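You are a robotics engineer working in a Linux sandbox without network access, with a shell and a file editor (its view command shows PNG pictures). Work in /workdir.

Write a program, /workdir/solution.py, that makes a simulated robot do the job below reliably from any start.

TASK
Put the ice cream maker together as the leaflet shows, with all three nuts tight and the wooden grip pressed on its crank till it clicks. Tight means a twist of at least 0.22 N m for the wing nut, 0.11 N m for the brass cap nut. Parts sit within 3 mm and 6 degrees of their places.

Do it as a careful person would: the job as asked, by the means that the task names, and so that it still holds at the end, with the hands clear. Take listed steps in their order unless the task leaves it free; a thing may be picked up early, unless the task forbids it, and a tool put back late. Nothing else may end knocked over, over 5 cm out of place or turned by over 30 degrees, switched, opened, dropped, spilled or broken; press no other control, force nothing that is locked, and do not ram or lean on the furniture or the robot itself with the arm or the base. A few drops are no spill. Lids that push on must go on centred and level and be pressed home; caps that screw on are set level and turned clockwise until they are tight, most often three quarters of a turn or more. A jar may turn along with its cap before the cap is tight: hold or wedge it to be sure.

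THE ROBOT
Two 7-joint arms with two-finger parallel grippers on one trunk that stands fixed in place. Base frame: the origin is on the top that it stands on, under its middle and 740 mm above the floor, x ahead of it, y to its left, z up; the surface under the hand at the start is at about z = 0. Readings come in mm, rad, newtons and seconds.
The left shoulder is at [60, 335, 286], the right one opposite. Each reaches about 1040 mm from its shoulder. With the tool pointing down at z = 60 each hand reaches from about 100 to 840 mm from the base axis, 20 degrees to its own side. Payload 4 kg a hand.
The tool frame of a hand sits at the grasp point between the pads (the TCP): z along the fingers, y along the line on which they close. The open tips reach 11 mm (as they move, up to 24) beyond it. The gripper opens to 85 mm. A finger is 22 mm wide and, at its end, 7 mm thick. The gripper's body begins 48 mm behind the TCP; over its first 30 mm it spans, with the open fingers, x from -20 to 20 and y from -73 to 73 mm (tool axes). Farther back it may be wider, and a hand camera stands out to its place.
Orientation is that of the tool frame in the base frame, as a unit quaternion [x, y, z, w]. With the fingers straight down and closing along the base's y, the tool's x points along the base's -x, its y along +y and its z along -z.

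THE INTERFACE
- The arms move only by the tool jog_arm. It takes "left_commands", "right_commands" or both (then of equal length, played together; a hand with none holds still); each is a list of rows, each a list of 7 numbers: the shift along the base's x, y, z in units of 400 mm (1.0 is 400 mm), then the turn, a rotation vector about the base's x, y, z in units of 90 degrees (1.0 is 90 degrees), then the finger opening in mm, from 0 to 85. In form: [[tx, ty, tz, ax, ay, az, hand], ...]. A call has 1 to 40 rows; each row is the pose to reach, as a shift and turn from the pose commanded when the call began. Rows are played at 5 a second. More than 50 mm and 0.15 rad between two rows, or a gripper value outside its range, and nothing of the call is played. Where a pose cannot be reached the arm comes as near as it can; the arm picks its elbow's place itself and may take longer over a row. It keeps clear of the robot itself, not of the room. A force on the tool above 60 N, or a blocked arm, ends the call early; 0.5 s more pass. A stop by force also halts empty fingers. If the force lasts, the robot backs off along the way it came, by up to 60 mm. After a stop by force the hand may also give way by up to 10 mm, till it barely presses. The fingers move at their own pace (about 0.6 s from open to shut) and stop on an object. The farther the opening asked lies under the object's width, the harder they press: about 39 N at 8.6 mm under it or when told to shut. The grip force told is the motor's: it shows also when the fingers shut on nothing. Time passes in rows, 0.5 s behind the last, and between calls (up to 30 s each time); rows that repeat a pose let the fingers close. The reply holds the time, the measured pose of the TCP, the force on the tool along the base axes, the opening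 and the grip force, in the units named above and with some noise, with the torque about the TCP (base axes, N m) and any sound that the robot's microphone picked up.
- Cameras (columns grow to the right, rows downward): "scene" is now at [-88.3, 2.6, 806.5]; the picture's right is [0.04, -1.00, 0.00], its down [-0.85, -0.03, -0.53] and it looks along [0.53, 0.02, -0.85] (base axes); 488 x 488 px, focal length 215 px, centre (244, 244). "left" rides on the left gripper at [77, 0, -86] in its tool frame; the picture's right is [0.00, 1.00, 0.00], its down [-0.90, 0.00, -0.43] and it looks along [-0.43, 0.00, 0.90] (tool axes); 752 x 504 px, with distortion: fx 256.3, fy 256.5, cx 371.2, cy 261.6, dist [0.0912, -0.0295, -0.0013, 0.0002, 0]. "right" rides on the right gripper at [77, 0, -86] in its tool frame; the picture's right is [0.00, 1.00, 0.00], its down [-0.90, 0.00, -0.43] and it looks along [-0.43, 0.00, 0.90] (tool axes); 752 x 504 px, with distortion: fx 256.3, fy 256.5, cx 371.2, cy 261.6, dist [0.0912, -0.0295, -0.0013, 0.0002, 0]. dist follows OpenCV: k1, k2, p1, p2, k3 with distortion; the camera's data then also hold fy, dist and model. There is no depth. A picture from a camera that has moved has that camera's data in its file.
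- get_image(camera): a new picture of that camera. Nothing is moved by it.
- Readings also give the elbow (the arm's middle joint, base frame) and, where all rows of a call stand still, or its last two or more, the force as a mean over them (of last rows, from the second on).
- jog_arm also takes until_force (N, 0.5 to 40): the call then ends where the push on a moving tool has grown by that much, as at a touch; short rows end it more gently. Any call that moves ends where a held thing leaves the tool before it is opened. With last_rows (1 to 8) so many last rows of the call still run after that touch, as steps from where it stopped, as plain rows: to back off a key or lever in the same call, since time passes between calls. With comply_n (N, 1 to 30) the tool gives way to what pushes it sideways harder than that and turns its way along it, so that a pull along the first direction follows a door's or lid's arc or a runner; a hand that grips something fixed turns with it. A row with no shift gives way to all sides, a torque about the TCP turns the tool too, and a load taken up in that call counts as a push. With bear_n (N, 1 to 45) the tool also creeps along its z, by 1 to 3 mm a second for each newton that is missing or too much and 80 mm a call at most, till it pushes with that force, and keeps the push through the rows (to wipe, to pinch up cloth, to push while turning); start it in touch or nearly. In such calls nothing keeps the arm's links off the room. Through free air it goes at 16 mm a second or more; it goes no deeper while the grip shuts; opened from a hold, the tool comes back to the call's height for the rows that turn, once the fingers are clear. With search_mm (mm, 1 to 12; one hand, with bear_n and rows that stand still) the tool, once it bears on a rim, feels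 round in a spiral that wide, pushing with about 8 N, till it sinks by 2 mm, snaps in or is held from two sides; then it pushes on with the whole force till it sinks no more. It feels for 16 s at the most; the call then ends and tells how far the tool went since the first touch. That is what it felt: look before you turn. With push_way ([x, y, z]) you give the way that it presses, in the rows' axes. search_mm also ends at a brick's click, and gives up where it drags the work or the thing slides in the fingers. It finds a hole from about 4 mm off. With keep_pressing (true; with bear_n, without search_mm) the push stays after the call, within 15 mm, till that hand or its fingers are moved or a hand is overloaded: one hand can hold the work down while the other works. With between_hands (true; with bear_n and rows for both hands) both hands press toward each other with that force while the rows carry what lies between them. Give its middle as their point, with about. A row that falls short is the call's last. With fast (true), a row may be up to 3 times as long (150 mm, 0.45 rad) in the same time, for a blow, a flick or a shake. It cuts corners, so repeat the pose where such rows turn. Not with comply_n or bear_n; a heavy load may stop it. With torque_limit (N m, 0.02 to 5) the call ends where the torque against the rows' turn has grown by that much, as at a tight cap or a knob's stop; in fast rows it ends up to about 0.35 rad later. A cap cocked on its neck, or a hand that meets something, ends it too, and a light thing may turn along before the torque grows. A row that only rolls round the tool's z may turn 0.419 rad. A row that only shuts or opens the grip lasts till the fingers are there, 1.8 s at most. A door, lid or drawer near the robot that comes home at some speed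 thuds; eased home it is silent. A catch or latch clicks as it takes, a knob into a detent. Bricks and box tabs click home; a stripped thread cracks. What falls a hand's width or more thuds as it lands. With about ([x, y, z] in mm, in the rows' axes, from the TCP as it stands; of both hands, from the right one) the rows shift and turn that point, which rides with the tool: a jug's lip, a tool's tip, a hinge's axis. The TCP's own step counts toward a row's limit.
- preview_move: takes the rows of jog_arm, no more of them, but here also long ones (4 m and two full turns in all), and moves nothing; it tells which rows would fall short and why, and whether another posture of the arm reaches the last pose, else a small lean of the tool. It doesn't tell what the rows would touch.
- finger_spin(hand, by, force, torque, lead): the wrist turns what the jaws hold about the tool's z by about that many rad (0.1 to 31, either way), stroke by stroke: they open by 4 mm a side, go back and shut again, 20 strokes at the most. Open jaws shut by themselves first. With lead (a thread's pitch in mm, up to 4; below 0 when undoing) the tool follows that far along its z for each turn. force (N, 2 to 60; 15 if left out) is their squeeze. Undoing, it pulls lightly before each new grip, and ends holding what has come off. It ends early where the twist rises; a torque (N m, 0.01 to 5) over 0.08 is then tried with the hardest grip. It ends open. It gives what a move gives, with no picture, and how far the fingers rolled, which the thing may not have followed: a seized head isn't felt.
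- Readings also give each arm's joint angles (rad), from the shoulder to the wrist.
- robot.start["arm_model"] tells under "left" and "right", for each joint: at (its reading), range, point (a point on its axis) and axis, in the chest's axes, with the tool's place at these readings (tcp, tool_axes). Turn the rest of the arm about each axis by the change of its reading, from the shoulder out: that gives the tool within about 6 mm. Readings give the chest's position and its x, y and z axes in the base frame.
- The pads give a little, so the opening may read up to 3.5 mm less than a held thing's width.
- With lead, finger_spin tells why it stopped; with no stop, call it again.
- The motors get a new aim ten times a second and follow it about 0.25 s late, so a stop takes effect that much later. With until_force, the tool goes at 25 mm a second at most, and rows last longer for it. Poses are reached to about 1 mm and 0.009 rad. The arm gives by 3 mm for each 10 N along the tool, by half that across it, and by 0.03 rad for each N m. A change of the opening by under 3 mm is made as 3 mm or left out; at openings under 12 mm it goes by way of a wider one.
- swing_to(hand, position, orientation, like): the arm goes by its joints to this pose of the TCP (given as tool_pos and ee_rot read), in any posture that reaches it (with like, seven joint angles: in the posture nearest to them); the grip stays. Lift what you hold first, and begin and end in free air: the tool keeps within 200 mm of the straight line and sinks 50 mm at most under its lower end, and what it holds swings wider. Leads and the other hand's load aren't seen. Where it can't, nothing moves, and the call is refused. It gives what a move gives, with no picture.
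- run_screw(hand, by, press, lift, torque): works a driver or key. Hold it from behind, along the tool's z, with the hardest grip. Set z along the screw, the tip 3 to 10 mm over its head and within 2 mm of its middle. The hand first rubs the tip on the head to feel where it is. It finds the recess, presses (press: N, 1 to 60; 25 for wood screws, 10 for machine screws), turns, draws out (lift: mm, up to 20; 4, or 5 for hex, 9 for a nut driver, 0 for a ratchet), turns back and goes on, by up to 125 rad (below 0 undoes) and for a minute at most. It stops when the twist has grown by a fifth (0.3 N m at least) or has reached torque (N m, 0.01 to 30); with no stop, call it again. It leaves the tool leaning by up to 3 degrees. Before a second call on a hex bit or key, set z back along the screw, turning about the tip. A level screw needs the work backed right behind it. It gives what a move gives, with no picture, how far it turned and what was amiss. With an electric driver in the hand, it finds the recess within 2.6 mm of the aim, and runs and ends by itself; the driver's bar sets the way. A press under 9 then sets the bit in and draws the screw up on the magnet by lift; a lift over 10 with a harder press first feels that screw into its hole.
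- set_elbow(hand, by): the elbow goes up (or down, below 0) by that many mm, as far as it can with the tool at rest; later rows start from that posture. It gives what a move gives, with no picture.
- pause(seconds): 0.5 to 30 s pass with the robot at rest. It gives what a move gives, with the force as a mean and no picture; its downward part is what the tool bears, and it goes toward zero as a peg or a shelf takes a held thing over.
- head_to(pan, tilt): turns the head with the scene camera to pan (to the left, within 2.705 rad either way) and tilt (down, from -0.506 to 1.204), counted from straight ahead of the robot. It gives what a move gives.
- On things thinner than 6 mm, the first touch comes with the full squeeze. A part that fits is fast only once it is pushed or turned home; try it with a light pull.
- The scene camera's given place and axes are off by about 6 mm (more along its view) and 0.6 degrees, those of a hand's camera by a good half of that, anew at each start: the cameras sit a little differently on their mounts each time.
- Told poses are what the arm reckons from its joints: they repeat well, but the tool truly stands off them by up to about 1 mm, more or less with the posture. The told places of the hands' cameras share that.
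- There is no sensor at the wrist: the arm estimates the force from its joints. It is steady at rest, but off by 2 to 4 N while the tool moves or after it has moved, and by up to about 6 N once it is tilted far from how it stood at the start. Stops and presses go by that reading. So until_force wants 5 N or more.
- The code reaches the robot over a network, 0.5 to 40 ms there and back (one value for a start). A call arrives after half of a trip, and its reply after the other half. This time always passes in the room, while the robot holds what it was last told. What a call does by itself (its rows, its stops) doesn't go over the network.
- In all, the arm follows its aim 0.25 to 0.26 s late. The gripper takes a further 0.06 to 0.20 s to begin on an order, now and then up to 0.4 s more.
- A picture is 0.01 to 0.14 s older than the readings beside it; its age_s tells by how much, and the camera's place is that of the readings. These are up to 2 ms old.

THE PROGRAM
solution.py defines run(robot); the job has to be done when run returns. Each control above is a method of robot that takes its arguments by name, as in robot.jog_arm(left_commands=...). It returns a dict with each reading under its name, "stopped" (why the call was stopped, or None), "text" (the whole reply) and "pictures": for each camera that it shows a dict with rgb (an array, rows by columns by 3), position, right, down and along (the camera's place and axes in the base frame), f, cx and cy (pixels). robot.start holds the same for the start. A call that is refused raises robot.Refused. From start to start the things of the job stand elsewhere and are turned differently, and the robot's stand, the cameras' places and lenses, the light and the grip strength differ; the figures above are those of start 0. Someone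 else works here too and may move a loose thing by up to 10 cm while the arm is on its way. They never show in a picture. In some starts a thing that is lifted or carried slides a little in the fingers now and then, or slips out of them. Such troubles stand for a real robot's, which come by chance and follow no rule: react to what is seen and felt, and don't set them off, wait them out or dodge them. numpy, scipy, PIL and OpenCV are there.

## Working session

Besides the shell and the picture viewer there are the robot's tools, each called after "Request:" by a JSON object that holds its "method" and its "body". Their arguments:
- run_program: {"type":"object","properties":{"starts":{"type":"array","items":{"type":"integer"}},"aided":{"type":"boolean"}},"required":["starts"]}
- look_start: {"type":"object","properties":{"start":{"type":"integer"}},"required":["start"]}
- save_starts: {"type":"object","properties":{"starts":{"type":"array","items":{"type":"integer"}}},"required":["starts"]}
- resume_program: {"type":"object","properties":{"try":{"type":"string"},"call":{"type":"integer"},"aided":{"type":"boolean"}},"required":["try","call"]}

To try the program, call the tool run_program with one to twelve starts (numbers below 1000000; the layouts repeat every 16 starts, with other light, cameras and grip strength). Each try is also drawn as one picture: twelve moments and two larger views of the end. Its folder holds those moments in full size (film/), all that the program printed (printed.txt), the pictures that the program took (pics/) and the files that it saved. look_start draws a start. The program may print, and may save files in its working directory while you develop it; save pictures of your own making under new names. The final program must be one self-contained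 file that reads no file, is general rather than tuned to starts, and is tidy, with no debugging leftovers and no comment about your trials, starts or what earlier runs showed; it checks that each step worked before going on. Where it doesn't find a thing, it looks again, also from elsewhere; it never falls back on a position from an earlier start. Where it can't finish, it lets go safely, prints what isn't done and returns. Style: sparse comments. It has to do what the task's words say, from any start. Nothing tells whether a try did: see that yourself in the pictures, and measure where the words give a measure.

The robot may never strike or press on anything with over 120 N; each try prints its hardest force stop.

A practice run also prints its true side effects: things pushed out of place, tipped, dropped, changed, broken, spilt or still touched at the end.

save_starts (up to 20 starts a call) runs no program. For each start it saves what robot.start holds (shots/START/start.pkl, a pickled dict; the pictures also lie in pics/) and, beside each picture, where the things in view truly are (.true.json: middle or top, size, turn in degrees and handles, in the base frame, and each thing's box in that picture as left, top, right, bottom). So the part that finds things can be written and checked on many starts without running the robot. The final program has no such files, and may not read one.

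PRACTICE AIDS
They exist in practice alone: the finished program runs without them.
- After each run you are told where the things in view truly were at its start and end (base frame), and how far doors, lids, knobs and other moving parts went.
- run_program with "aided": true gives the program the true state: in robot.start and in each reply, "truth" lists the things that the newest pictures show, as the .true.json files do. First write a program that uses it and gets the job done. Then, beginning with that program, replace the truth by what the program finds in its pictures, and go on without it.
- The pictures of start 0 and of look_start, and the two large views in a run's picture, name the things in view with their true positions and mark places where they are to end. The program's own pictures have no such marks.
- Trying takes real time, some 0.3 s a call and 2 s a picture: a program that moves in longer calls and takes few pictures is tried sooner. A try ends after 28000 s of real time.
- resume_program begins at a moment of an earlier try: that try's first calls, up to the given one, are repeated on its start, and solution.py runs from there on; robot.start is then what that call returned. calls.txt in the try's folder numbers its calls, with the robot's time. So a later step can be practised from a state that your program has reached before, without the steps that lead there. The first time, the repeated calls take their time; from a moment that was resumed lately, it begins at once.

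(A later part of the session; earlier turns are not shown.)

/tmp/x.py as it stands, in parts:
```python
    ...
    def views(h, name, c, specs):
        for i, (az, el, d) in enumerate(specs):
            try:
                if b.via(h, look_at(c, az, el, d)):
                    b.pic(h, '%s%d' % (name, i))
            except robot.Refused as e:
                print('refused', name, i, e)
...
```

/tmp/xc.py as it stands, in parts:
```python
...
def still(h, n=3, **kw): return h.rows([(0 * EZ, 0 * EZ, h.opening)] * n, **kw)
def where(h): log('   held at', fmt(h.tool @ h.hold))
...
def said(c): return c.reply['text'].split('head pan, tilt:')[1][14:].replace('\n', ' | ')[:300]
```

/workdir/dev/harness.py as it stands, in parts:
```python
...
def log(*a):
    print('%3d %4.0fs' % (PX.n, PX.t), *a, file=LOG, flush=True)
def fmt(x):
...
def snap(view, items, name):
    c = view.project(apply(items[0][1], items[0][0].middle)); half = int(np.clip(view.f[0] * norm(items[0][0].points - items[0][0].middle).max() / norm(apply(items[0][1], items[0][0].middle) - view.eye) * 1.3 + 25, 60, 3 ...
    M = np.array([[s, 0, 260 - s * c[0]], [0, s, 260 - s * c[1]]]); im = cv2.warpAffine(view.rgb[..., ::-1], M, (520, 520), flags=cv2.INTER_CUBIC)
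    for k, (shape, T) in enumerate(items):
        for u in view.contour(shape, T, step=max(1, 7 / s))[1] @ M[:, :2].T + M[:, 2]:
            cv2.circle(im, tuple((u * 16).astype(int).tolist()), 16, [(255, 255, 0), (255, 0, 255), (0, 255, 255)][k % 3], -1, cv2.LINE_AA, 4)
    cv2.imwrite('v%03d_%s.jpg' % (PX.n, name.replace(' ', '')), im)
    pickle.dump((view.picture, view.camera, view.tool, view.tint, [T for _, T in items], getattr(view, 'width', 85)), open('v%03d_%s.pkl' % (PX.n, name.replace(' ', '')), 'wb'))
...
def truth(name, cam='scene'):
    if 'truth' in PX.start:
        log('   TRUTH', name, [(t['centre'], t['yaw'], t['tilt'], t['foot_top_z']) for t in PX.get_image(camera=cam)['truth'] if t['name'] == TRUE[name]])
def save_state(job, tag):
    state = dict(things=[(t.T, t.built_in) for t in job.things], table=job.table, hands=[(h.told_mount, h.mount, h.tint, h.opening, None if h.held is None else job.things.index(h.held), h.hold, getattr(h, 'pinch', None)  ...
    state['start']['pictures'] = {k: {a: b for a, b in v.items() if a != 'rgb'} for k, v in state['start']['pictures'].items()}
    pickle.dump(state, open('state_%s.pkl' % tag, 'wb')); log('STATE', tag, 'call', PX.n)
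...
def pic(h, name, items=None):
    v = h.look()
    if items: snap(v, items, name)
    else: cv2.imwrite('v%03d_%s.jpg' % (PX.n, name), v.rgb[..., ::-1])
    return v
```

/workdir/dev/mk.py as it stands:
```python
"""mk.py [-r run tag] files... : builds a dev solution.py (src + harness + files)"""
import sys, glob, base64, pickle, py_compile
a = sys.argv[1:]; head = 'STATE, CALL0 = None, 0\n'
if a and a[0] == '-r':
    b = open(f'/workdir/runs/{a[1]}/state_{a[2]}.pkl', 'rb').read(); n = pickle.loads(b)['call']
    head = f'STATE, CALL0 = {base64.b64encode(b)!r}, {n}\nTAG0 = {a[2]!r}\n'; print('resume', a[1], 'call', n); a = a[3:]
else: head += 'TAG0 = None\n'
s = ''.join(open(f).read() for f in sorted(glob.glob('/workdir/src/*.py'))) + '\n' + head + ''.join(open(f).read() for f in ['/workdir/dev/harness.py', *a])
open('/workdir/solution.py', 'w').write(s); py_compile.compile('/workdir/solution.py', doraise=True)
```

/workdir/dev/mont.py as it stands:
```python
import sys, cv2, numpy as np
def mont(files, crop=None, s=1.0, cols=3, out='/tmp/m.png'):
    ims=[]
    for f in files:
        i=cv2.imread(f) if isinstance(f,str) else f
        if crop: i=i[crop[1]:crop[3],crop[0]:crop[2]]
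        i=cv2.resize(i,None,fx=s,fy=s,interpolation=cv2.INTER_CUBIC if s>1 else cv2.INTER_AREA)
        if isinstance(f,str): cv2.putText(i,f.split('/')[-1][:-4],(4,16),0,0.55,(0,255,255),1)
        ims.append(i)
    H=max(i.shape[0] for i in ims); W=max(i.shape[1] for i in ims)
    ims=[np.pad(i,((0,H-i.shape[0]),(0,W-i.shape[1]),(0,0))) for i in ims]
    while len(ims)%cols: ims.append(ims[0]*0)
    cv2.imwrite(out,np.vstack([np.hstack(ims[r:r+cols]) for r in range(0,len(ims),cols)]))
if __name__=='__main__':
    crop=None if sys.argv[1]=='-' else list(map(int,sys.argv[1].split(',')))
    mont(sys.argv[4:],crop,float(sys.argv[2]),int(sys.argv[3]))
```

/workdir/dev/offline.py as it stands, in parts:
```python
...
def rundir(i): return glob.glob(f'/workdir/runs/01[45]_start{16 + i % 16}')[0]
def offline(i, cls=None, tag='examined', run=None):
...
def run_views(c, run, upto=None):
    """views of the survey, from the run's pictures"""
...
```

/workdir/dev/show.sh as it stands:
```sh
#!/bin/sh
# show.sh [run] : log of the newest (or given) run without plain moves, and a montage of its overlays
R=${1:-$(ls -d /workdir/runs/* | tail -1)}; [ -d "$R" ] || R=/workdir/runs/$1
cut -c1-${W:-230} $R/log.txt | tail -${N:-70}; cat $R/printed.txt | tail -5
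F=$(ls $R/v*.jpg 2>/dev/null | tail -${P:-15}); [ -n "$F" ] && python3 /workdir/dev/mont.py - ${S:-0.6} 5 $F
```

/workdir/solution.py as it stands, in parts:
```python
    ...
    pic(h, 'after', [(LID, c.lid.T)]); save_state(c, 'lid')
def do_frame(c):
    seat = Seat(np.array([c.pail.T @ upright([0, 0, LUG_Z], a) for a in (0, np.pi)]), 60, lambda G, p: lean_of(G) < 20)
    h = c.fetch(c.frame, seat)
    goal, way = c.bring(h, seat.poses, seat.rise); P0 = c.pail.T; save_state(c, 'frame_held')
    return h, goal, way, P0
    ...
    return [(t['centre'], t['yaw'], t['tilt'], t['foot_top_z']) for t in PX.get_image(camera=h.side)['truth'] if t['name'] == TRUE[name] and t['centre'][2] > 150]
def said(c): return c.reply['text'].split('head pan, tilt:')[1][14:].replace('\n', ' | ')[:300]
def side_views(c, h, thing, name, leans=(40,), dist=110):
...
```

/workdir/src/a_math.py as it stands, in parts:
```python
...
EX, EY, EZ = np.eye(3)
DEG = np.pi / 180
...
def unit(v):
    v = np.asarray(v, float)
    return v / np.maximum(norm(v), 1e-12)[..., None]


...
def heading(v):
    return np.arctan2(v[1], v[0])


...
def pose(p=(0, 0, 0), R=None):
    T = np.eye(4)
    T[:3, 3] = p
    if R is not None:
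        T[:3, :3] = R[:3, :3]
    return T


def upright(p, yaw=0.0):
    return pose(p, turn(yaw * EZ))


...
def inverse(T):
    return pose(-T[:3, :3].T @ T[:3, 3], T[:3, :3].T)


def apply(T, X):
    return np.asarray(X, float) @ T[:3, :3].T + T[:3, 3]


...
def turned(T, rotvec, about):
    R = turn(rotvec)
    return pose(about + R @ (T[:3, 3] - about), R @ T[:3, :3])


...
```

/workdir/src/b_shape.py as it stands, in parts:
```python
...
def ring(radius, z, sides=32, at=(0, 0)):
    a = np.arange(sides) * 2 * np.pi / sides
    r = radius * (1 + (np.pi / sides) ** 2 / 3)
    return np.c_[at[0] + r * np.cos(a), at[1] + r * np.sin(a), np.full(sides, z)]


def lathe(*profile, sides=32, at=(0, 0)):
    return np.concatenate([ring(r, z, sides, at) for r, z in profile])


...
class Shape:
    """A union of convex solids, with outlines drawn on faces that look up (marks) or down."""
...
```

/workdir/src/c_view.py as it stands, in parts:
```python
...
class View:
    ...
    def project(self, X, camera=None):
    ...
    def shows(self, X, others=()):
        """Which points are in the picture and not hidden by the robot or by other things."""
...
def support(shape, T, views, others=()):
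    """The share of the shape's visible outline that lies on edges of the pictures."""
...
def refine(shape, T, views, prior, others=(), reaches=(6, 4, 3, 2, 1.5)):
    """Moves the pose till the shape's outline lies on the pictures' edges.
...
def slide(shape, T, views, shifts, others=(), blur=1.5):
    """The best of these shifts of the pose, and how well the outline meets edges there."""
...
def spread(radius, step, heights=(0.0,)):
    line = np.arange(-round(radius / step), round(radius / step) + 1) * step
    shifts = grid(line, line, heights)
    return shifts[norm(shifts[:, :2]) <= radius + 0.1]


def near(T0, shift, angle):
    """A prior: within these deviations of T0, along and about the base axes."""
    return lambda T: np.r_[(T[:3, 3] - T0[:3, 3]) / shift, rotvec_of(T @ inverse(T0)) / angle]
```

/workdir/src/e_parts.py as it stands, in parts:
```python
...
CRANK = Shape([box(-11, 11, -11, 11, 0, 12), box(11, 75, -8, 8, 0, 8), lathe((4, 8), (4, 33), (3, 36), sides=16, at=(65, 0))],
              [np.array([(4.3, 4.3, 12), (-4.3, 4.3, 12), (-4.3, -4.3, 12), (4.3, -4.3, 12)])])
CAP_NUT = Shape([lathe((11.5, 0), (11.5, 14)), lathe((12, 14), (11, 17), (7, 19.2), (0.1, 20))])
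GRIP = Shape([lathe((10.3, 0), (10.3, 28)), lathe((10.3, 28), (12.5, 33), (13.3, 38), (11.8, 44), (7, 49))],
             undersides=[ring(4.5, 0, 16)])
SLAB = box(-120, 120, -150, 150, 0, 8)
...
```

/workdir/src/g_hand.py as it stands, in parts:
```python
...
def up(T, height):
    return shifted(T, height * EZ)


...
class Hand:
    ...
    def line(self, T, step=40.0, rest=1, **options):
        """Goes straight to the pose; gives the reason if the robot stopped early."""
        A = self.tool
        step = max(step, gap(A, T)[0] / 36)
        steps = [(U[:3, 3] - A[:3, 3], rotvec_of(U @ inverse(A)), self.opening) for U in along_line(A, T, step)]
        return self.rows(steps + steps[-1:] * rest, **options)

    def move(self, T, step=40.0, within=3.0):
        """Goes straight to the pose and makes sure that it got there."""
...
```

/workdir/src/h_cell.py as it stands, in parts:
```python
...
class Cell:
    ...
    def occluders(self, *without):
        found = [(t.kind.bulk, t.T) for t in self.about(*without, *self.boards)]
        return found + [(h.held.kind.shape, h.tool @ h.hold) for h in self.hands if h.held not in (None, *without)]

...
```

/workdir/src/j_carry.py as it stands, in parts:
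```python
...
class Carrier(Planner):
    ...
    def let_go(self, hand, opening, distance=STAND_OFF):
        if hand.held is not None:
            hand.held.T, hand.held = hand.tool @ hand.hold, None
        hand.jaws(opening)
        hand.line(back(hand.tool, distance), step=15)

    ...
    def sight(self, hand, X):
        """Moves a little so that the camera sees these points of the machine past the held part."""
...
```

```bash
cd /workdir; python3 - <<'E'
import re
p='src/e_parts.py'; s=open(p).read()
s=s.replace('''CAP_NUT = Shape([lathe((11.5, 0), (11.5, 14)), lathe((12, 14), (11, 17), (7, 19.2), (0.1, 20))])
GRIP = Shape([lathe((10.3, 0), (10.3, 28)), lathe((10.3, 28), (12.5, 33), (13.3, 38), (11.8, 44), (7, 49))],
             undersides=[ring(4.5, 0, 16)])''','''CAP_NUT = Shape([lathe((11.8, 0), (11.8, 15), (8.5, 18.2), (4, 19.9), (0.1, 20.3))], [ring(11.8, 15)])
GRIP = Shape([lathe((10, 0), (10, 30)), lathe(*[(13.3 * np.cos(a), 38 + 13.3 * np.sin(a)) for a in np.arange(-48, 54, 14.4) * DEG])],
             [ring(8, 48.6)], [ring(4.5, 0, 16)])''')
open(p,'w').write(s)
E
cat > /tmp/x20.py <<'E'
def find_crank(c, views):
    T0 = upright(apply(c.pail.T, [0, 0, 204]), heading(c.crank.T[:3, 0])); others = c.occluders(c.crank)
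    starts = [slide(CRANK, T0 @ upright(0, a * DEG), views, spread(3, 1), others) for a in range(-12, 13, 2)]
    T = max(starts, key=lambda s: s[0])[1]
    c.crank.T = refine(CRANK, T, views, near(T, np.array([1.5, 1.5, 0.3]), np.array([0.02, 0.02, 0.1])), others, (3, 2, 1.5))
    log('crank', fmt(c.crank.T), support(CRANK, c.crank.T, views, others)); snap(views[-1], [(CRANK, c.crank.T)], 'crank'); truth('crank')
def go(c):
    h = [h for h in c.hands if h.held][0]; h.opening = 0
    pin = lambda: c.crank.T @ pose([65, 0, 8])
    v = c.sight(h, apply(pin(), ring(8, 25, 8)))
    find_crank(c, [v])
    top = apply(c.crank.T, [65, 0, 36]); log('top', top)
    goal = pose(top, h.tool @ h.hold)
    h.hold = turned(h.hold, np.cross(h.hold[:3, 2], -EZ), apply(h.hold, [0, 0, 25]))
    goal = pose(top, h.tool @ h.hold)
    tool = goal @ inverse(h.hold)
    h.move(up(tool, 8), within=1); pic(h, 'above', [(GRIP, h.tool @ h.hold), (CRANK, c.crank.T)]); truth('grip', h.side)
    h.line(up(tool, -32), step=1, until_force=6); where(h); truth('grip', h.side); log(said(c)); pic(h, 'down', [(GRIP, h.tool @ h.hold), (CRANK, c.crank.T)])
    save_state(c, 'grip_down')
    if (h.tool @ h.hold)[2, 3] > 232: return
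    for f in (8, 14, 20, 28):
        still(h, 8, bear_n=f); where(h); log(said(c)); truth('grip', h.side); truth('crank')
    pic(h, 'down', [(GRIP, h.tool @ h.hold), (CRANK, c.crank.T)])
    save_state(c, 'grip_pressed')
    c.let_go(h, 50); c.grip.built_in = True; truth('grip', h.side); truth('crank')
E
python3 dev/mk.py -r 035_start26 grip_held /tmp/xc.py /tmp/x20.py
```

```text
resume 035_start26 call 634
```

Request:
{"method": "resume_program", "body": {"try": "035_start26", "call": 634, "aided": true}}

```text
start 26: the program ran to its end; ended at 1376 s after 30 calls; force stops 0; side effects: none; picture: runs/036_start26/film.png
truly, at the start (base frame, mm): ice cream pail middle [311.0, -170.0, 104.0], turned 135.0 degrees; cream can middle [135.0, -48.0, 78.0], turned 133.0 degrees; dasher middle [330.0, 24.0, 32.0], turned 75.0 degrees; can lid middle [498.0, -294.0, 21.0], turned 135.0 degrees; cross frame middle [674.0, -339.0, 29.0], turned 44.0 degrees; crank arm middle [569.0, -234.0, 26.0], turned 135.0 degrees; wing nut middle [721.0, -374.0, 8.0], turned 110.0 degrees; wing nut middle [655.0, -130.0, 16.0], turned 25.0 degrees; brass cap nut middle [534.0, -43.0, 10.0], turned -162.0 degrees; crank grip middle [717.0, -167.0, 16.0], turned 45.0 degrees; ice cream maker leaflet middle [370.0, -550.0, 133.0], turned 139.0 degrees
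truly, at the end (base frame, mm): ice cream pail middle [312.0, -170.0, 104.0], turned 135.0 degrees; cream can middle [310.0, -171.0, 89.0], turned -94.0 degrees; can lid middle [312.0, -171.0, 166.0], turned -120.0 degrees; cross frame middle [312.0, -171.0, 192.0], turned 135.0 degrees; crank arm middle [337.0, -149.0, 221.0], turned 42.0 degrees; wing nut middle [389.0, -248.0, 205.0], turned -45.0 degrees; wing nut middle [655.0, -130.0, 16.0], turned 25.0 degrees; brass cap nut middle [314.0, -170.0, 226.0], turned -180.0 degrees; crank grip middle [363.0, -126.0, 236.0], turned 111.0 degrees; ice cream parts board middle [590.0, -272.0, 9.0], turned 135.0 degrees; ice cream parts board middle [217.0, 113.0, 9.0], turned 135.0 degrees
```

```bash
cd /workdir; W=330 dev/show.sh
```

```text
637 1352s check_hold -> . grip pinch at [ 1.4 -0.  17.6] axis [-0.01 -0.   -1.  ] w 25.7 sup 0.89 
637 1352s pinpoint pail -> None [ 311.  -170.9    0.2] z[0.004 0.005 1.   ] yaw -44.9 
637 1352s crank [ 313.2 -169.9  204.2] z[0.013 0.007 1.   ] yaw 41.6 0.8532319460734265
638 1352s    TRUTH crank [([337.0, -148.0, 221.0], 41.0, 1, [203.0, 240.0])]
638 1352s top [ 362.3 -126.5  239.2]
642 1355s    TRUTH grip [([363.0, -127.0, 271.0], 110.0, 1, [246.0, 296.0])]
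643 1362s      jog_arm r {'until_force': 6} [363.0, -126.9, 269.4] F [-0.8, -1.1, 2.0] Mz 0.05 w 25.7 row 35 (right hand): the force on the tool changed by as much as was asked; 's line, as far along as the tool  
643 1362s    held at [ 362.6 -126.2  213.7] z[-0.     0.013  1.   ] yaw 14.7
644 1362s    TRUTH grip [([363.0, -127.0, 238.0], 110.0, 1, [213.0, 263.0])]
644 1362s stopped in row 35 (right hand): the force on the tool changed by as much as was asked; the commanded pose now lies on the row's line, as far along as the tool got
646 1363s STATE grip_down call 646
647 1365s      jog_arm r {'bear_n': 8} [362.8, -126.4, 269.1] F [-0.8, -1.3, 7.3] Mz 0.04 w 25.7  
647 1365s    held at [ 362.6 -125.5  213.4] z[-0.003  0.01   1.   ] yaw 14.7
647 1365s 
648 1365s    TRUTH grip [([363.0, -126.0, 238.0], 110.0, 1, [213.0, 262.0])]
649 1365s    TRUTH crank [([337.0, -149.0, 221.0], 41.0, 1, [203.0, 240.0])]
650 1367s      jog_arm r {'bear_n': 14} [363.5, -126.4, 268.4] F [-1.2, -1.8, 15.0] Mz 0.1 w 25.7  
650 1367s    held at [ 363.3 -125.6  212.7] z[-0.004  0.011  1.   ] yaw 14.7
650 1367s 
651 1367s    TRUTH grip [([363.0, -126.0, 237.0], 110.0, 1, [213.0, 262.0])]
652 1367s    TRUTH crank [([338.0, -149.0, 221.0], 41.0, 1, [203.0, 240.0])]
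653 1370s      jog_arm r {'bear_n': 20} [363.8, -126.2, 267.0] F [-1.6, -1.8, 19.3] Mz -0.02 w 26.0  {'heard': 'snap'}
653 1370s    held at [ 363.7 -125.3  211.3] z[-0.005  0.009  1.   ] yaw 14.7
653 1370s heard: snap
654 1370s    TRUTH grip [([363.0, -126.0, 236.0], 111.0, 1, [211.0, 261.0])]
655 1370s    TRUTH crank [([338.0, -149.0, 221.0], 42.0, 1, [202.0, 240.0])]
656 1372s      jog_arm r {'bear_n': 28} [363.7, -126.6, 262.4] F [-3.4, -2.6, 27.1] Mz -0.06 w 25.7  
656 1372s    held at [ 363.6 -125.5  206.8] z[-0.005  0.006  1.   ] yaw 14.5
656 1372s 
657 1372s    TRUTH grip [([363.0, -126.0, 236.0], 111.0, 1, [211.0, 261.0])]
658 1372s    TRUTH crank [([338.0, -149.0, 221.0], 42.0, 1, [202.0, 240.0])]
660 1373s STATE grip_pressed call 660
663 1376s    TRUTH grip [([363.0, -126.0, 236.0], 111.0, 1, [212.0, 261.0])]
664 1376s    TRUTH crank [([337.0, -149.0, 221.0], 42.0, 1, [203.0, 240.0])]
```

View /tmp/m.png

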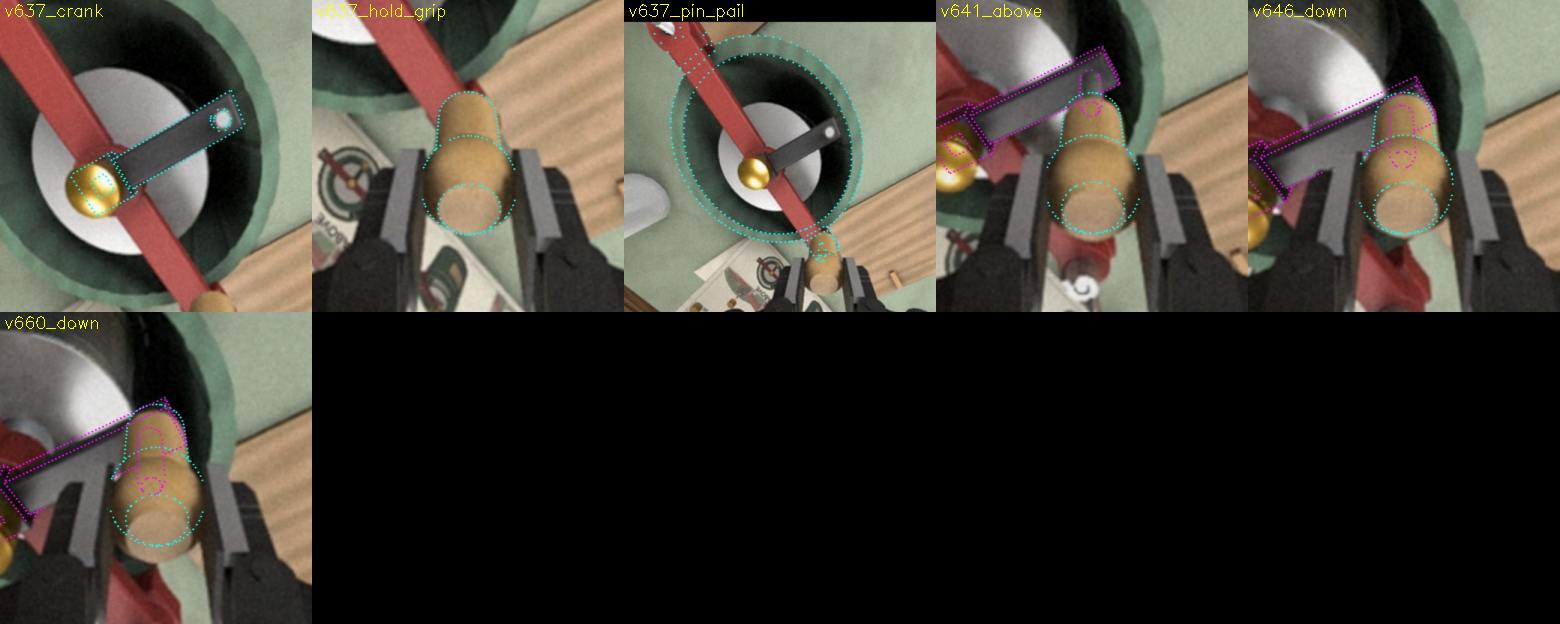

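```bash
cd /workdir
cp /tmp/x20.py /tmp/x16.py dev/; grep -h -E "TRUTH (crank|dasher|cap)|finger_spin|twist|held at" runs/031_start26/log.txt runs/032_start26/log.txt runs/035_start26/log.txt | cut -c1-260 | head -60
```

```text
470  882s    held at [ 313.3 -169.7  203.5] z[-0.004  0.005  1.   ] yaw 44.9
473  886s    TRUTH crank [([336.0, -148.0, 221.0], 43.0, 2, [201.0, 241.0])]
474  886s    TRUTH dasher [([312.0, -170.0, 123.0], -53.0, 0, [20.0, 227.0])]
495  921s    TRUTH cap nut [([534.0, -43.0, 60.0], -162.0, 0, [50.0, 70.0])]
503  932s    TRUTH cap nut [([311.0, -171.0, 247.0], -90.0, 0, [237.0, 257.0])]
505  938s    held at [ 311.6 -170.4  222. ] z[ 0.004 -0.     1.   ] yaw -105.1
506  938s    TRUTH cap nut [([312.0, -171.0, 232.0], -90.0, 0, [222.0, 242.0])]
507  940s    held at [ 312.  -170.1  221.9] z[ 0.004 -0.     1.   ] yaw -105.1
517 1008s      finger_spin r {'by': 12, 'force': 15, 'torque': 0.2, 'lead': 1.0} [311.8, -169.6, 249.2] F [-0.4, -1.8, 0.3] Mz 0.15 w 35.2  {'fingers rolled': 12.008, 'strokes': 5}
519 1008s    TRUTH crank [([336.0, -149.0, 221.0], 41.0, 2, [202.0, 240.0])]
520 1008s    TRUTH dasher [([312.0, -170.0, 123.0], -56.0, 0, [20.0, 227.0])]
521 1065s      finger_spin r {'by': 12, 'force': 15, 'torque': 0.2, 'lead': 1.0} [313.4, -170.3, 246.7] F [-0.2, -0.9, 0.1] Mz 0.07 w 35.2  {'fingers rolled': 12.008, 'strokes': 5}
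523 1065s    TRUTH crank [([337.0, -148.0, 221.0], 41.0, 1, [202.0, 240.0])]
524 1065s    TRUTH dasher [([312.0, -170.0, 123.0], -57.0, 0, [20.0, 227.0])]
525 1121s      finger_spin r {'by': 12, 'force': 15, 'torque': 0.2, 'lead': 1.0} [313.5, -169.2, 245.0] F [-0.8, -0.8, -0.5] Mz 0.04 w 35.5  {'fingers rolled': 12.008, 'strokes': 5}
527 1121s    TRUTH crank [([337.0, -148.0, 221.0], 41.0, 1, [203.0, 240.0])]
528 1121s    TRUTH dasher [([312.0, -170.0, 123.0], -58.0, 1, [19.0, 227.0])]
529 1149s      finger_spin r {'by': 12, 'force': 15, 'torque': 0.2, 'lead': 1.0} [312.0, -168.9, 244.8] F [-0.3, -0.9, 0.7] Mz 0.02 w 35.2 the twist at the wrist rose to the torque asked for {'fingers rolled': 2.583, 'strokes': 3}
529 1149s fingers rolled: 2.583 | strokes: 3 | stopped: the twist at the wrist rose to the torque asked for | the twist at the wrist rose to the torque asked for
531 1149s    TRUTH crank [([337.0, -149.0, 221.0], 41.0, 0, [203.0, 240.0])]
532 1149s    TRUTH dasher [([312.0, -170.0, 123.0], -58.0, 0, [20.0, 227.0])]
533 1160s      finger_spin r {'by': 12, 'force': 15, 'torque': 0.2, 'lead': 1.0} [311.6, -168.8, 244.7] F [0.1, -0.9, 0.1] Mz 0.07 w 35.5 the twist at the wrist rose to the torque asked for {'fingers rolled': 0.035, 'strokes': 2}
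533 1160s fingers rolled: 0.035 | strokes: 2 | stopped: the twist at the wrist rose to the torque asked for | the twist at the wrist rose to the torque asked for
535 1160s    TRUTH crank [([337.0, -148.0, 221.0], 42.0, 1, [203.0, 240.0])]
536 1160s    TRUTH dasher [([312.0, -170.0, 123.0], -57.0, 1, [20.0, 227.0])]
537 1155s    TRUTH crank [([337.0, -148.0, 221.0], 41.0, 1, [203.0, 240.0])]
538 1155s    TRUTH dasher []
553 1192s    TRUTH cap nut [([313.0, -170.0, 226.0], 180.0, 1, [216.0, 236.0])]
638 1352s    TRUTH crank [([337.0, -148.0, 221.0], 41.0, 1, [203.0, 240.0])]
645 1360s    held at [ 359.4 -124.3  239.4] z[0.    0.007 1.   ] yaw 14.7
```

```bash
cd /workdir; cat dev/offline.py dev/tplan.py dev/both.sh dev/lib.py; ls dev; ls runs/036_start26 | head -30
```

```text
exec(open('/workdir/dev/lib.py').read())
TRUE = {'pail': 'ice cream pail', 'can': 'cream can', 'dasher': 'dasher', 'lid': 'can lid', 'frame': 'cross frame', 'crank': 'crank arm', 'cap nut': 'brass cap nut', 'grip': 'crank grip', 'wing nut': 'wing nut', 'board': 'ice cream parts board', 'leaflet': 'ice cream maker leaflet'}
class Fake:
    class Refused(Exception): pass
def rundir(i): return glob.glob(f'/workdir/runs/01[45]_start{16 + i % 16}')[0]
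def offline(i, cls=None, tag='examined', run=None):
    state = pickle.load(open((run or rundir(i)) + f'/state_{tag}.pkl', 'rb'))
    r = Fake(); r.start = {**pickle.load(open(f'/workdir/shots/{16 + i % 16}/start.pkl', 'rb')), **state['start']}
    job = (cls or Cell)(r); job.table, job.calibrated = state['table'], True
    for t, x in zip(job.things, state['things']): t.T, t.built_in = x
    for h, x in zip(job.hands, state['hands']):
        h.told_mount, h.mount, h.tint = x[:3]; T = h.arm.forward(h.home[None])[0][0]
        job.reply.update({h.side + '_tool_pos': T[:3, 3], h.side + '_ee_rot': Rotation.from_matrix(T[:3, :3]).as_quat(), h.side + '_joint angles': h.home})
    return job
def run_views(c, run, upto=None):
    """views of the survey, from the run's pictures"""
    out = []; scene = None
    for f in sorted(glob.glob(run + '/pics/*.png')):
        side = f[:-4].split('_')[-1]
        if f.split('/')[-1].startswith('000'): continue
        p = json.load(open(f[:-3] + 'json')); p['rgb'] = cv2.imread(f)[..., ::-1].copy()
        if side == 'scene':
            scene = View(p, told_camera(p), robot=[(STAND, np.eye(4))] + [h.as_obstacle() for h in c.hands]); scene.tint = table_tint([scene]); break
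        out.append(c.hands[side == 'right'].view_of(p))
    return out, scene
def vload(run, name):
    z = pickle.load(open(glob.glob(f'/workdir/runs/{run}/{name}*.pkl')[0], 'rb'))
    return View(z[0], z[1], z[2], z[5], (), z[3]), z[4]
exec(open('/workdir/dev/offline.py').read())
def lean_of(G): return between(G[:3, 2], -EZ) / DEG
def around(T): return np.array([T @ upright(0, a) for a in np.arange(24) * 15 * DEG])
def top(G, p): return lean_of(G) < 1
for i in map(int, sys.argv[1:]):
    c = offline(i, Planner); P = c.pail.T; at = lambda z, x=0: P @ pose([x, 0, z])
    seats = [(c.can, Seat(around(at(16)), 170, lambda G, p: lean_of(G) < 20)),
      (c.dasher, Seat(around(at(18)), 165, lambda G, p: p.point[2] > 150 and lean_of(G) < 65 and G[2, 0] < 0.01)),
      (c.lid, Seat(around(at(156)), 85, lambda G, p: lean_of(G) < 20)),
      (c.frame, Seat(around(at(180))[::12], 60, lambda G, p: lean_of(G) < 20)),
      (c.wing_nuts[0], Seat(around(at(191, 110)), 35, lambda G, p: top(G, p) and p.width < 20)),
      (c.wing_nuts[1], Seat(around(at(191, -110)), 35, lambda G, p: top(G, p) and p.width < 20)),
      (c.crank, Seat(around(at(202)), 40, lambda G, p: top(G, p) and p.width > 20)),
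      (c.cap, Seat(around(at(214)), 35, top)),
      (c.grip, Seat(around(at(210) @ pose([0, 65, 0])), 45, top))]
    out = []
    for t, seat in seats:
        t0 = time.time(); txt = ''
        try:
            for n in range(4):
                p = c.plan(t, seat, 3 + n); A = t.T @ p.grasp
                txt += '%s%.0f/%.0f(%.1f)' % (p.hand.side[0], lean_of(A), abs(np.arcsin(A[2, 1])) / DEG, p.cost)
                if p.goals is None: break
                t.T = p.goals[0]; txt += '>%s[%d,%d]%.0f ' % ('S' if t.T[2, 2] > .9 else 'L', *t.middle[:2], lean_of(t.T @ p.grasp))
        except Trouble as e: txt += ' FAIL'
        out.append('%s %s %.0fs' % (t.kind.name[:4], txt, time.time() - t0)); t.T = seat.poses[0]; t.built_in = True
    print(i % 16, ' | '.join(out), flush=True)
cd /workdir; export OMP_NUM_THREADS=1 OPENBLAS_NUM_THREADS=1; (python3 $1 16 17 18 19 20 21 22 23 > /tmp/a.txt 2>&1 & python3 $1 24 25 26 27 28 29 30 31 > /tmp/b.txt 2>&1; wait); cat /tmp/a.txt /tmp/b.txt
import glob, pickle, json, sys, os, time
for _f in sorted(glob.glob('/workdir/src/*.py')):
    exec(compile(open(_f).read(), _f, 'exec'))
sys.path.insert(0, '/workdir/dev')
from mont import mont
np.set_printoptions(precision=2, suppress=True, linewidth=200)

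def draw(view, items, crop=None, s=3, others=(), half=None, raw=False):
    if crop is None and half:
        c = view.project(apply(items[0][1], (items[0][0].points.max(0)+items[0][0].points.min(0))/2)); crop = [int(c[0]-half), int(c[1]-half), int(c[0]+half), int(c[1]+half)]
    if crop is None: crop = [0, 0, *view.size]
    M = np.array([[s, 0, -s*crop[0]+(s-1)/2], [0, s, -s*crop[1]+(s-1)/2]], float)
    im = cv2.warpAffine(view.rgb[..., ::-1], M, (int(s*(crop[2]-crop[0])), int(s*(crop[3]-crop[1]))), flags=cv2.INTER_CUBIC)
    if raw: return im
    for k, (shape, T) in enumerate(items):
        X, uv, n = view.contour(shape, T, others, step=max(1.0, 5/s))
        for u in uv @ M[:, :2].T + M[:, 2]:
            cv2.circle(im, tuple((u*16).astype(int).tolist()), 14, [(255,255,0),(255,0,255),(0,255,255),(0,0,255)][k%4], -1, cv2.LINE_AA, 4)
    return im

_m = {}
def loadv(run, name, hand=None):
    z = pickle.load(open(f'/workdir/runs/{run}/{name}.pkl', 'rb')); p = z['pic']; r = z['read']
    cam = told_camera(p)
    h = hand or min(HANDS, key=lambda h: norm(cam[:3, 3] - r[h + '_tool_pos']))
    if (run, h) not in _m:
        vs = []
        for f in sorted(glob.glob(f'/workdir/runs/{run}/pics/*_{h}.png'))[:5]:
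            q = json.load(open(f[:-3] + 'json')); q['rgb'] = cv2.imread(f)[..., ::-1].copy(); vs.append(View(q, np.eye(4)))
        _m[run, h] = finger_mount(vs)
    tool = cam @ inverse(pose([76.8, 0, -86.5 if h == 'left' else -86.95], axes([-0.4305, 0, 0.9025], EY)))
    return View(p, tool @ _m[run, h], tool, r[h + '_width'])
def free(T0): return near(T0, 30, 1)
def flat(T): return np.r_[T[:2, 2] / 0.002]
def each_solid(shape, T, views, its=(4, 3, 2, 1.5, 1.5)):
    """Fit shift and scale per solid to check dimensions."""
    for i, so in enumerate(shape.solids):
        c = (so.max(0) + so.min(0)) / 2; x = np.r_[0, 0, 0, 0, 0, 0.]; half = (so.max(0) - so.min(0)) / 2
        rest = [(Shape([s for j, s in enumerate(shape.solids) if j != i]), T)] if len(shape.solids) > 1 else []
        for reach in its:
            sh = Shape([c + x[:3] + (so - c) * (1 + x[3:] / half)]); seen = []
            for v in views:
                X, uv, n = v.contour(sh, T, rest, step=1.5)
                if len(X) < 3: continue
                s = np.arange(-reach, reach + .01, .125); e = v.edge(uv[:, None] + s[:, None] * n[:, None], n[:, None]); k = e.argmax(1)
                ok = (k > 0) & (k < len(s) - 1) & (e.max(1) > 0.015)
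                seen.append((v, ((apply(inverse(T), X) - c - x[:3]) / (1 + x[3:] / half))[ok], (uv + s[k][:, None] * n)[ok], n[ok]))
            x = least_squares(lambda x: np.concatenate([np.sum((v.project(apply(T, c + x[:3] + X * (1 + x[3:] / half))) - uv) * n, 1) for v, X, uv, n in seen] + [x * .1]), x, loss='cauchy', f_scale=.5).x
            x[3:] = np.maximum(x[3:], -0.8 * half)
        print(i, 'lo', c + x[:3] - half - x[3:], 'hi', c + x[:3] + half + x[3:], ' was', c - half, c + half)

def circle(T, views, r, z, at=(0, 0), others=(), its=(5, 3, 2, 1.5), tag='', fixz=False):
    x = np.array([at[0], at[1], z, r], float); a = np.arange(90) * 4 * DEG; u = np.c_[np.cos(a), np.sin(a), 0 * a]
    for reach in its:
        seen = []
        for v in views:
            X = apply(T, x[:3] + x[3] * u); uv = v.project(X); n = unit(np.roll(uv, 1, 0) - np.roll(uv, -1, 0))[:, ::-1] * [1, -1]
            s = np.arange(-reach, reach + .01, .125); e = v.edge(uv[:, None] + s[:, None] * n[:, None], n[:, None]); k = e.argmax(1)
            ok = (k > 0) & (k < len(s) - 1) & (e.max(1) > 0.012) & v.shows(X, others)
            seen.append((v, u[ok], (uv + s[k][:, None] * n)[ok], n[ok]))
        o = least_squares(lambda x: np.concatenate([np.sum((v.project(apply(T, x[:3] + x[3] * u)) - uv) * n, 1) for v, u, uv, n in seen] + [[(x[2] - z) * (100 if fixz else .1)]]), x, loss='cauchy', f_scale=.5); x = o.x
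    print(tag, 'circle xy', x[:2], 'z %.1f r %.2f' % (x[2], x[3]), 'n', len(o.fun), 'med %.2f' % np.median(np.abs(o.fun)))

def survey(i):
    """views (hand views..., scene last), truth dict of layout"""
    f = glob.glob(f'/workdir/runs/01[12]_start{i}/survey.pkl')[0]; z = pickle.load(open(f, 'rb')); st = z['start']
    views = []
    for h in HANDS:
        tool = pose(st[h + '_tool_pos'], Rotation.from_quat(st[h + '_ee_rot']).as_matrix())
        told = inverse(tool) @ told_camera(st['pictures'][h])
        pics = [st['pictures'][h]] + [p for s, p, r in z['pics'] if s == h]
        m = finger_mount([View(p, np.eye(4)) for p in pics])
        for p in pics:
            T = told_camera(p) @ inverse(told); views.append(View(p, T @ m, T, 85.0))
    p = z['scene']['pictures']['scene']; views.append(View(p, told_camera(p)))
    return views, truth_of(i)
def truth_of(i):
    out = {}
    for f in glob.glob(f'/workdir/shots/*/pics/*.true.json'):
        if int(f.split('/')[3]) % 16 == i % 16:
            for t in json.load(open(f))['things']:
                L = out.setdefault(t['name'], [])
                if not any(norm(np.array(t['centre']) - u['centre']) < 6 for u in L): L.append(t)
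    return out
_S = {}
def sv(i):
    if not _S: _S.update(pickle.load(open('/tmp/surveys.pkl', 'rb')))
    return [View(p, c, t) for p, c, t in _S[i][0]], _S[i][1]
def ortho(v, T, z, hx, hy, s=2):
    X = apply(T, grid(np.arange(-hx, hx, 1 / s), np.arange(-hy, hy, 1 / s), [z])); uv = v.project(X).astype(np.float32).reshape(int(2 * hx * s), -1, 2)
    im = cv2.remap(v.rgb[..., ::-1].copy(), uv, None, cv2.INTER_CUBIC)
    for x in range(-hx, hx, 20):
        for y in range(-hy, hy, 20): cv2.circle(im, (int((y + hy) * s), int((x + hx) * s)), 3 if x * y == 0 else 1, (255, 0, 0), -1)
    return im
ba.py
base.py
both.sh
build.sh
explore.py
fing.pk
fingers.py
harness.py
lib.py
mk.py
mont.py
offline.py
show.sh
t1.py
t2.py
tplan.py
tsurvey.py
x16.py
x20.py
xc.py
calls.txt
film
film.png
log.txt
pics
printed.txt
solution.py
state_grip_down.pkl
state_grip_pressed.pkl
v637_crank.jpg
v637_crank.pkl
v637_hold_grip.jpg
v637_hold_grip.pkl
v637_pin_pail.jpg
v637_pin_pail.pkl
v641_above.jpg
v641_above.pkl
v646_down.jpg
v646_down.pkl
v660_down.jpg
v660_down.pkl
```

```bash
cd /workdir; for r in 024 026 033; do echo "== $r"; python3 - <<E
s=open('/workdir/runs/${r}_start26/solution.py').read()
print(s[s.rindex('def said') if 'def said' in s else s.rindex('def do_frame'):][:3500])
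E
done; cut -c1-250 runs/033_start26/log.txt | head -40
```

```text
== 024
def do_frame(c):
    seat = Seat(np.array([c.pail.T @ upright([0, 0, LUG_Z], a) for a in (0, np.pi)]), 60, lambda G, p: lean_of(G) < 20)
    h = c.fetch(c.frame, seat)
    goal, way = c.bring(h, seat.poses, seat.rise); P0 = c.pail.T; save_state(c, 'frame_held')
    return h, goal, way, P0
def twist(h, angle, dz=0, n=None, **kw):
    n = n or int(abs(angle) / 0.2) + 1; z = h.tool[:3, 2]
    return h.rows([(dz * k / n * EZ, angle * k / n * z, h.opening) for k in range(1, n + 1)] + [(dz * EZ, angle * z, h.opening)], **kw)
def go(c):
    h = [h for h in c.hands if h.held][0]
    stud = lambda: apply(c.pail.T, [STUD_X, 0, STUD_TOP])
    log('q', h.q)
    v = c.sight(h, apply(c.pail.T, ring(3, 207, 4, (110, 0))))
    cv2.imwrite('v%03d_full.jpg' % PX.n, v.rgb[..., ::-1])
    goal = upright(stud(), heading((h.tool @ h.hold)[:3, 0]))
    tool = goal @ inverse(h.hold)
    h.move(up(tool, 8), within=1); pic(h, 'above', [(WING_NUT, h.tool @ h.hold), (PAIL, c.pail.T)]); truth('wing nut', h.side)
    h.line(up(tool, -20), step=1, until_force=6); where(h); truth('wing nut', h.side); pic(h, 'down', [(WING_NUT, h.tool @ h.hold), (PAIL, c.pail.T)])
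    still(h, 5, bear_n=6); where(h); log('q', h.q)
    save_state(c, 'nut_on')
    for k in range(2):
        twist(h, np.pi / 2, bear_n=6); where(h); truth('wing nut', h.side); log('q', h.q)
    pic(h, 'turned', [(WING_NUT, h.tool @ h.hold), (PAIL, c.pail.T)])

== 026
def do_frame(c):
    seat = Seat(np.array([c.pail.T @ upright([0, 0, LUG_Z], a) for a in (0, np.pi)]), 60, lambda G, p: lean_of(G) < 20)
    h = c.fetch(c.frame, seat)
    goal, way = c.bring(h, seat.poses, seat.rise); P0 = c.pail.T; save_state(c, 'frame_held')
    return h, goal, way, P0
def twist(h, angle, dz=0, step=0.2, **kw):
    n = int(abs(angle) / step) + 1; z = -EZ
    return h.rows([(dz * k / n * EZ, angle * k / n * z, h.opening) for k in range(1, n + 1)] + [(dz * EZ, angle * z, h.opening)], **kw)
def nut_truth(h, name='wing nut'):
    return [(t['centre'], t['yaw'], t['tilt'], t['foot_top_z']) for t in PX.get_image(camera=h.side)['truth'] if t['name'] == TRUE[name] and t['centre'][2] > 150]
def go(c):
    h = c.hands[1]; h.held = None
    h.jaws(50)
    for k in range(3):
        c.reply = c.robot.pause(seconds=1); log('pause', h.q[6], h.reading('moment').tolist(), c.reply['text'][-300:].replace('\n', ' | ') if k == 0 else '')
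    for k in range(3):
        still(h, 1); log('still', h.q[6], h.reading('moment').tolist())
    out = []
    for k in range(16):
        twist(h, -0.025); out.append((round(h.q[6], 3), float(h.reading('moment')[2])))
    log(out); out = []
    for k in range(16):
        twist(h, 0.025); out.append((round(h.q[6], 3), float(h.reading('moment')[2])))
    log(out)
    A = h.tool; A = tool_down(A[:3, 3], heading(-A[:3, 0]) + np.pi)
    twist(h, -np.pi, 0, 0.4)
    for k in range(20):
        h.line(A, rest=1)
        h.jaws(0); m0 = h.reading('moment')[2]; f0 = h.reading('wrist_force')
        s = twist(h, np.pi, -0.62, 0.14, torque_limit=0.45)
        log('stroke', k, 'm0', m0, 'f0', f0, nut_truth(h), 'q7', h.q[6])
        if s: break
        h.jaws(50)
        twist(h, -np.pi, 0, 0.4); A = up(A, -0.62)
        if k > 5: save_state(c, 'nut_%d' % k)
    save_state(c, 'nut_stop')
    for k in range(10):
        twist(h, 0.05); log('step', k, heading(-h.tool[:3, 0]) / DEG, h.reading('moment').round(2).tolist(), nut_truth(h), [v for k, v in c.reply.items() if 'sound' in k])
    pic(h, 'end')

== 033
def said(c): return c.reply['text'].split('head pan, tilt:')[1][14:].replace('\n', ' | ')[:300]
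def go(c):
    h = c.hands[1]; h.held = None; h.opening = 50
    log(fmt(h.tool), h.q[6], nut_truth(h))
    for k in range(4):
        c.reply = c.robot.finger_spin(hand='right', by=1.2, force=30, torque=0.4, lead=1.25)
        log(said(c)); log('  ', fmt(h.tool), h.q[6], h.width, nut_truth(h)); truth('pail')
        h.opening = h.width; pic(h, 'k%d' % k)

422    0s [ 389.3 -248.2  220.4] z[-0.003  0.001 -1.   ] yaw -144.1 2.292 [([389.0, -248.0, 205.0], 36.0, 0, [193.0, 217.0])]
423  816s      finger_spin r {'by': 1.2, 'force': 30, 'torque': 0.4, 'lead': 1.25} [389.3, -247.3, 220.0] F [0.1, -1.1, -0.4] Mz -0.04 w 25.7  {'fingers rolled': 1.204, 'strokes': 2}
423  816s fingers rolled: 1.204 | strokes: 2
424  816s    [ 389.3 -247.3  220. ] z[-0.006  0.002 -1.   ] yaw 146.8 1.438 25.7 [([389.0, -248.0, 205.0], -33.0, 0, [193.0, 217.0])]
425  816s    TRUTH pail [([312.0, -170.0, 104.0], 135.0, 0, [0.0, 207.0])]
428  831s      finger_spin r {'by': 1.2, 'force': 30, 'torque': 0.4, 'lead': 1.25} [389.4, -247.4, 219.6] F [0.6, -1.1, 0.0] Mz 0.06 w 25.7 the twist at the wrist rose to the torque asked for {'fingers rolled': 0.681, 'strokes': 2}
428  831s fingers rolled: 0.681 | strokes: 2 | stopped: the twist at the wrist rose to the torque asked for
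429  831s    [ 389.4 -247.4  219.6] z[-0.001  0.001 -1.   ] yaw 92.8 0.756 25.7 [([389.0, -248.0, 205.0], -58.0, 0, [193.0, 217.0])]
430  831s    TRUTH pail [([312.0, -170.0, 104.0], 135.0, 0, [0.0, 207.0])]
433  843s      finger_spin r {'by': 1.2, 'force': 30, 'torque': 0.4, 'lead': 1.25} [389.3, -247.5, 219.5] F [0.3, -0.6, 0.5] Mz -0.05 w 27.5 the twist at the wrist rose to the torque asked for {'fingers rolled': 0.035, 'strokes': 2}
433  843s fingers rolled: 0.035 | strokes: 2 | stopped: the twist at the wrist rose to the torque asked for
434  843s    [ 389.3 -247.5  219.5] z[-0.001  0.001 -1.   ] yaw 86.7 0.688 27.5 [([389.0, -248.0, 205.0], -64.0, 0, [193.0, 217.0])]
435  843s    TRUTH pail [([312.0, -170.0, 104.0], 135.0, 0, [0.0, 207.0])]
438  856s      finger_spin r {'by': 1.2, 'force': 30, 'torque': 0.4, 'lead': 1.25} [389.3, -247.9, 219.4] F [-1.7, -1.0, 0.2] Mz 0.08 w 26.4 the twist at the wrist rose to the torque asked for {'fingers rolled': 0.035, 'strokes': 2}
438  856s fingers rolled: 0.035 | strokes: 2 | stopped: the twist at the wrist rose to the torque asked for
439  856s    [ 389.3 -247.9  219.4] z[-0.004  0.002 -1.   ] yaw 82.7 0.644 26.4 [([388.0, -249.0, 205.0], -68.0, 0, [193.0, 217.0])]
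440  856s    TRUTH pail [([312.0, -170.0, 104.0], 134.0, 0, [0.0, 207.0])]
```

```bash
cd /workdir; cat > /tmp/t.py <<'E'
exec(open('/workdir/dev/offline.py').read())
ims=[]
for i in (16,17,19,26):
    c = offline(i); views, scene = run_views(c, rundir(i)); P = c.pail.T
    if P[1,1] < 0: P = P @ upright(0, np.pi)
    a = np.arange(0, 360, 1.0) * DEG; z = np.arange(160, 0, -1.5)
    X = np.stack([(84 + z[:, None] * .1) * np.cos(a), (84 + z[:, None] * .1) * np.sin(a), z[:, None] + 0 * a], -1)
    best = np.full(X.shape[:2], 0.05); im = np.zeros((*X.shape[:2], 3), np.uint8)
    for v in views + [scene]:
        Y = apply(P, X.reshape(-1, 3)); n = unit((X * [1,1,0]).reshape(-1, 3)) @ P[:3, :3].T
        f = (np.sum(unit(v.eye - Y) * n, 1) * v.shows(Y, c.occluders(c.pail))).reshape(best.shape)
        uv = v.project(Y).astype(np.float32).reshape(*best.shape, 2); w = cv2.remap(v.rgb, uv, None, cv2.INTER_LINEAR)
        im[f > best] = w[f > best]; best = np.maximum(best, f)
    ims.append(cv2.resize(im[..., ::-1], None, fx=2, fy=2))
cv2.imwrite('/tmp/m.png', np.vstack([np.hstack(ims[:2]), np.hstack(ims[2:])]))
E
python3 /tmp/t.py
```

```text
(no output)
```

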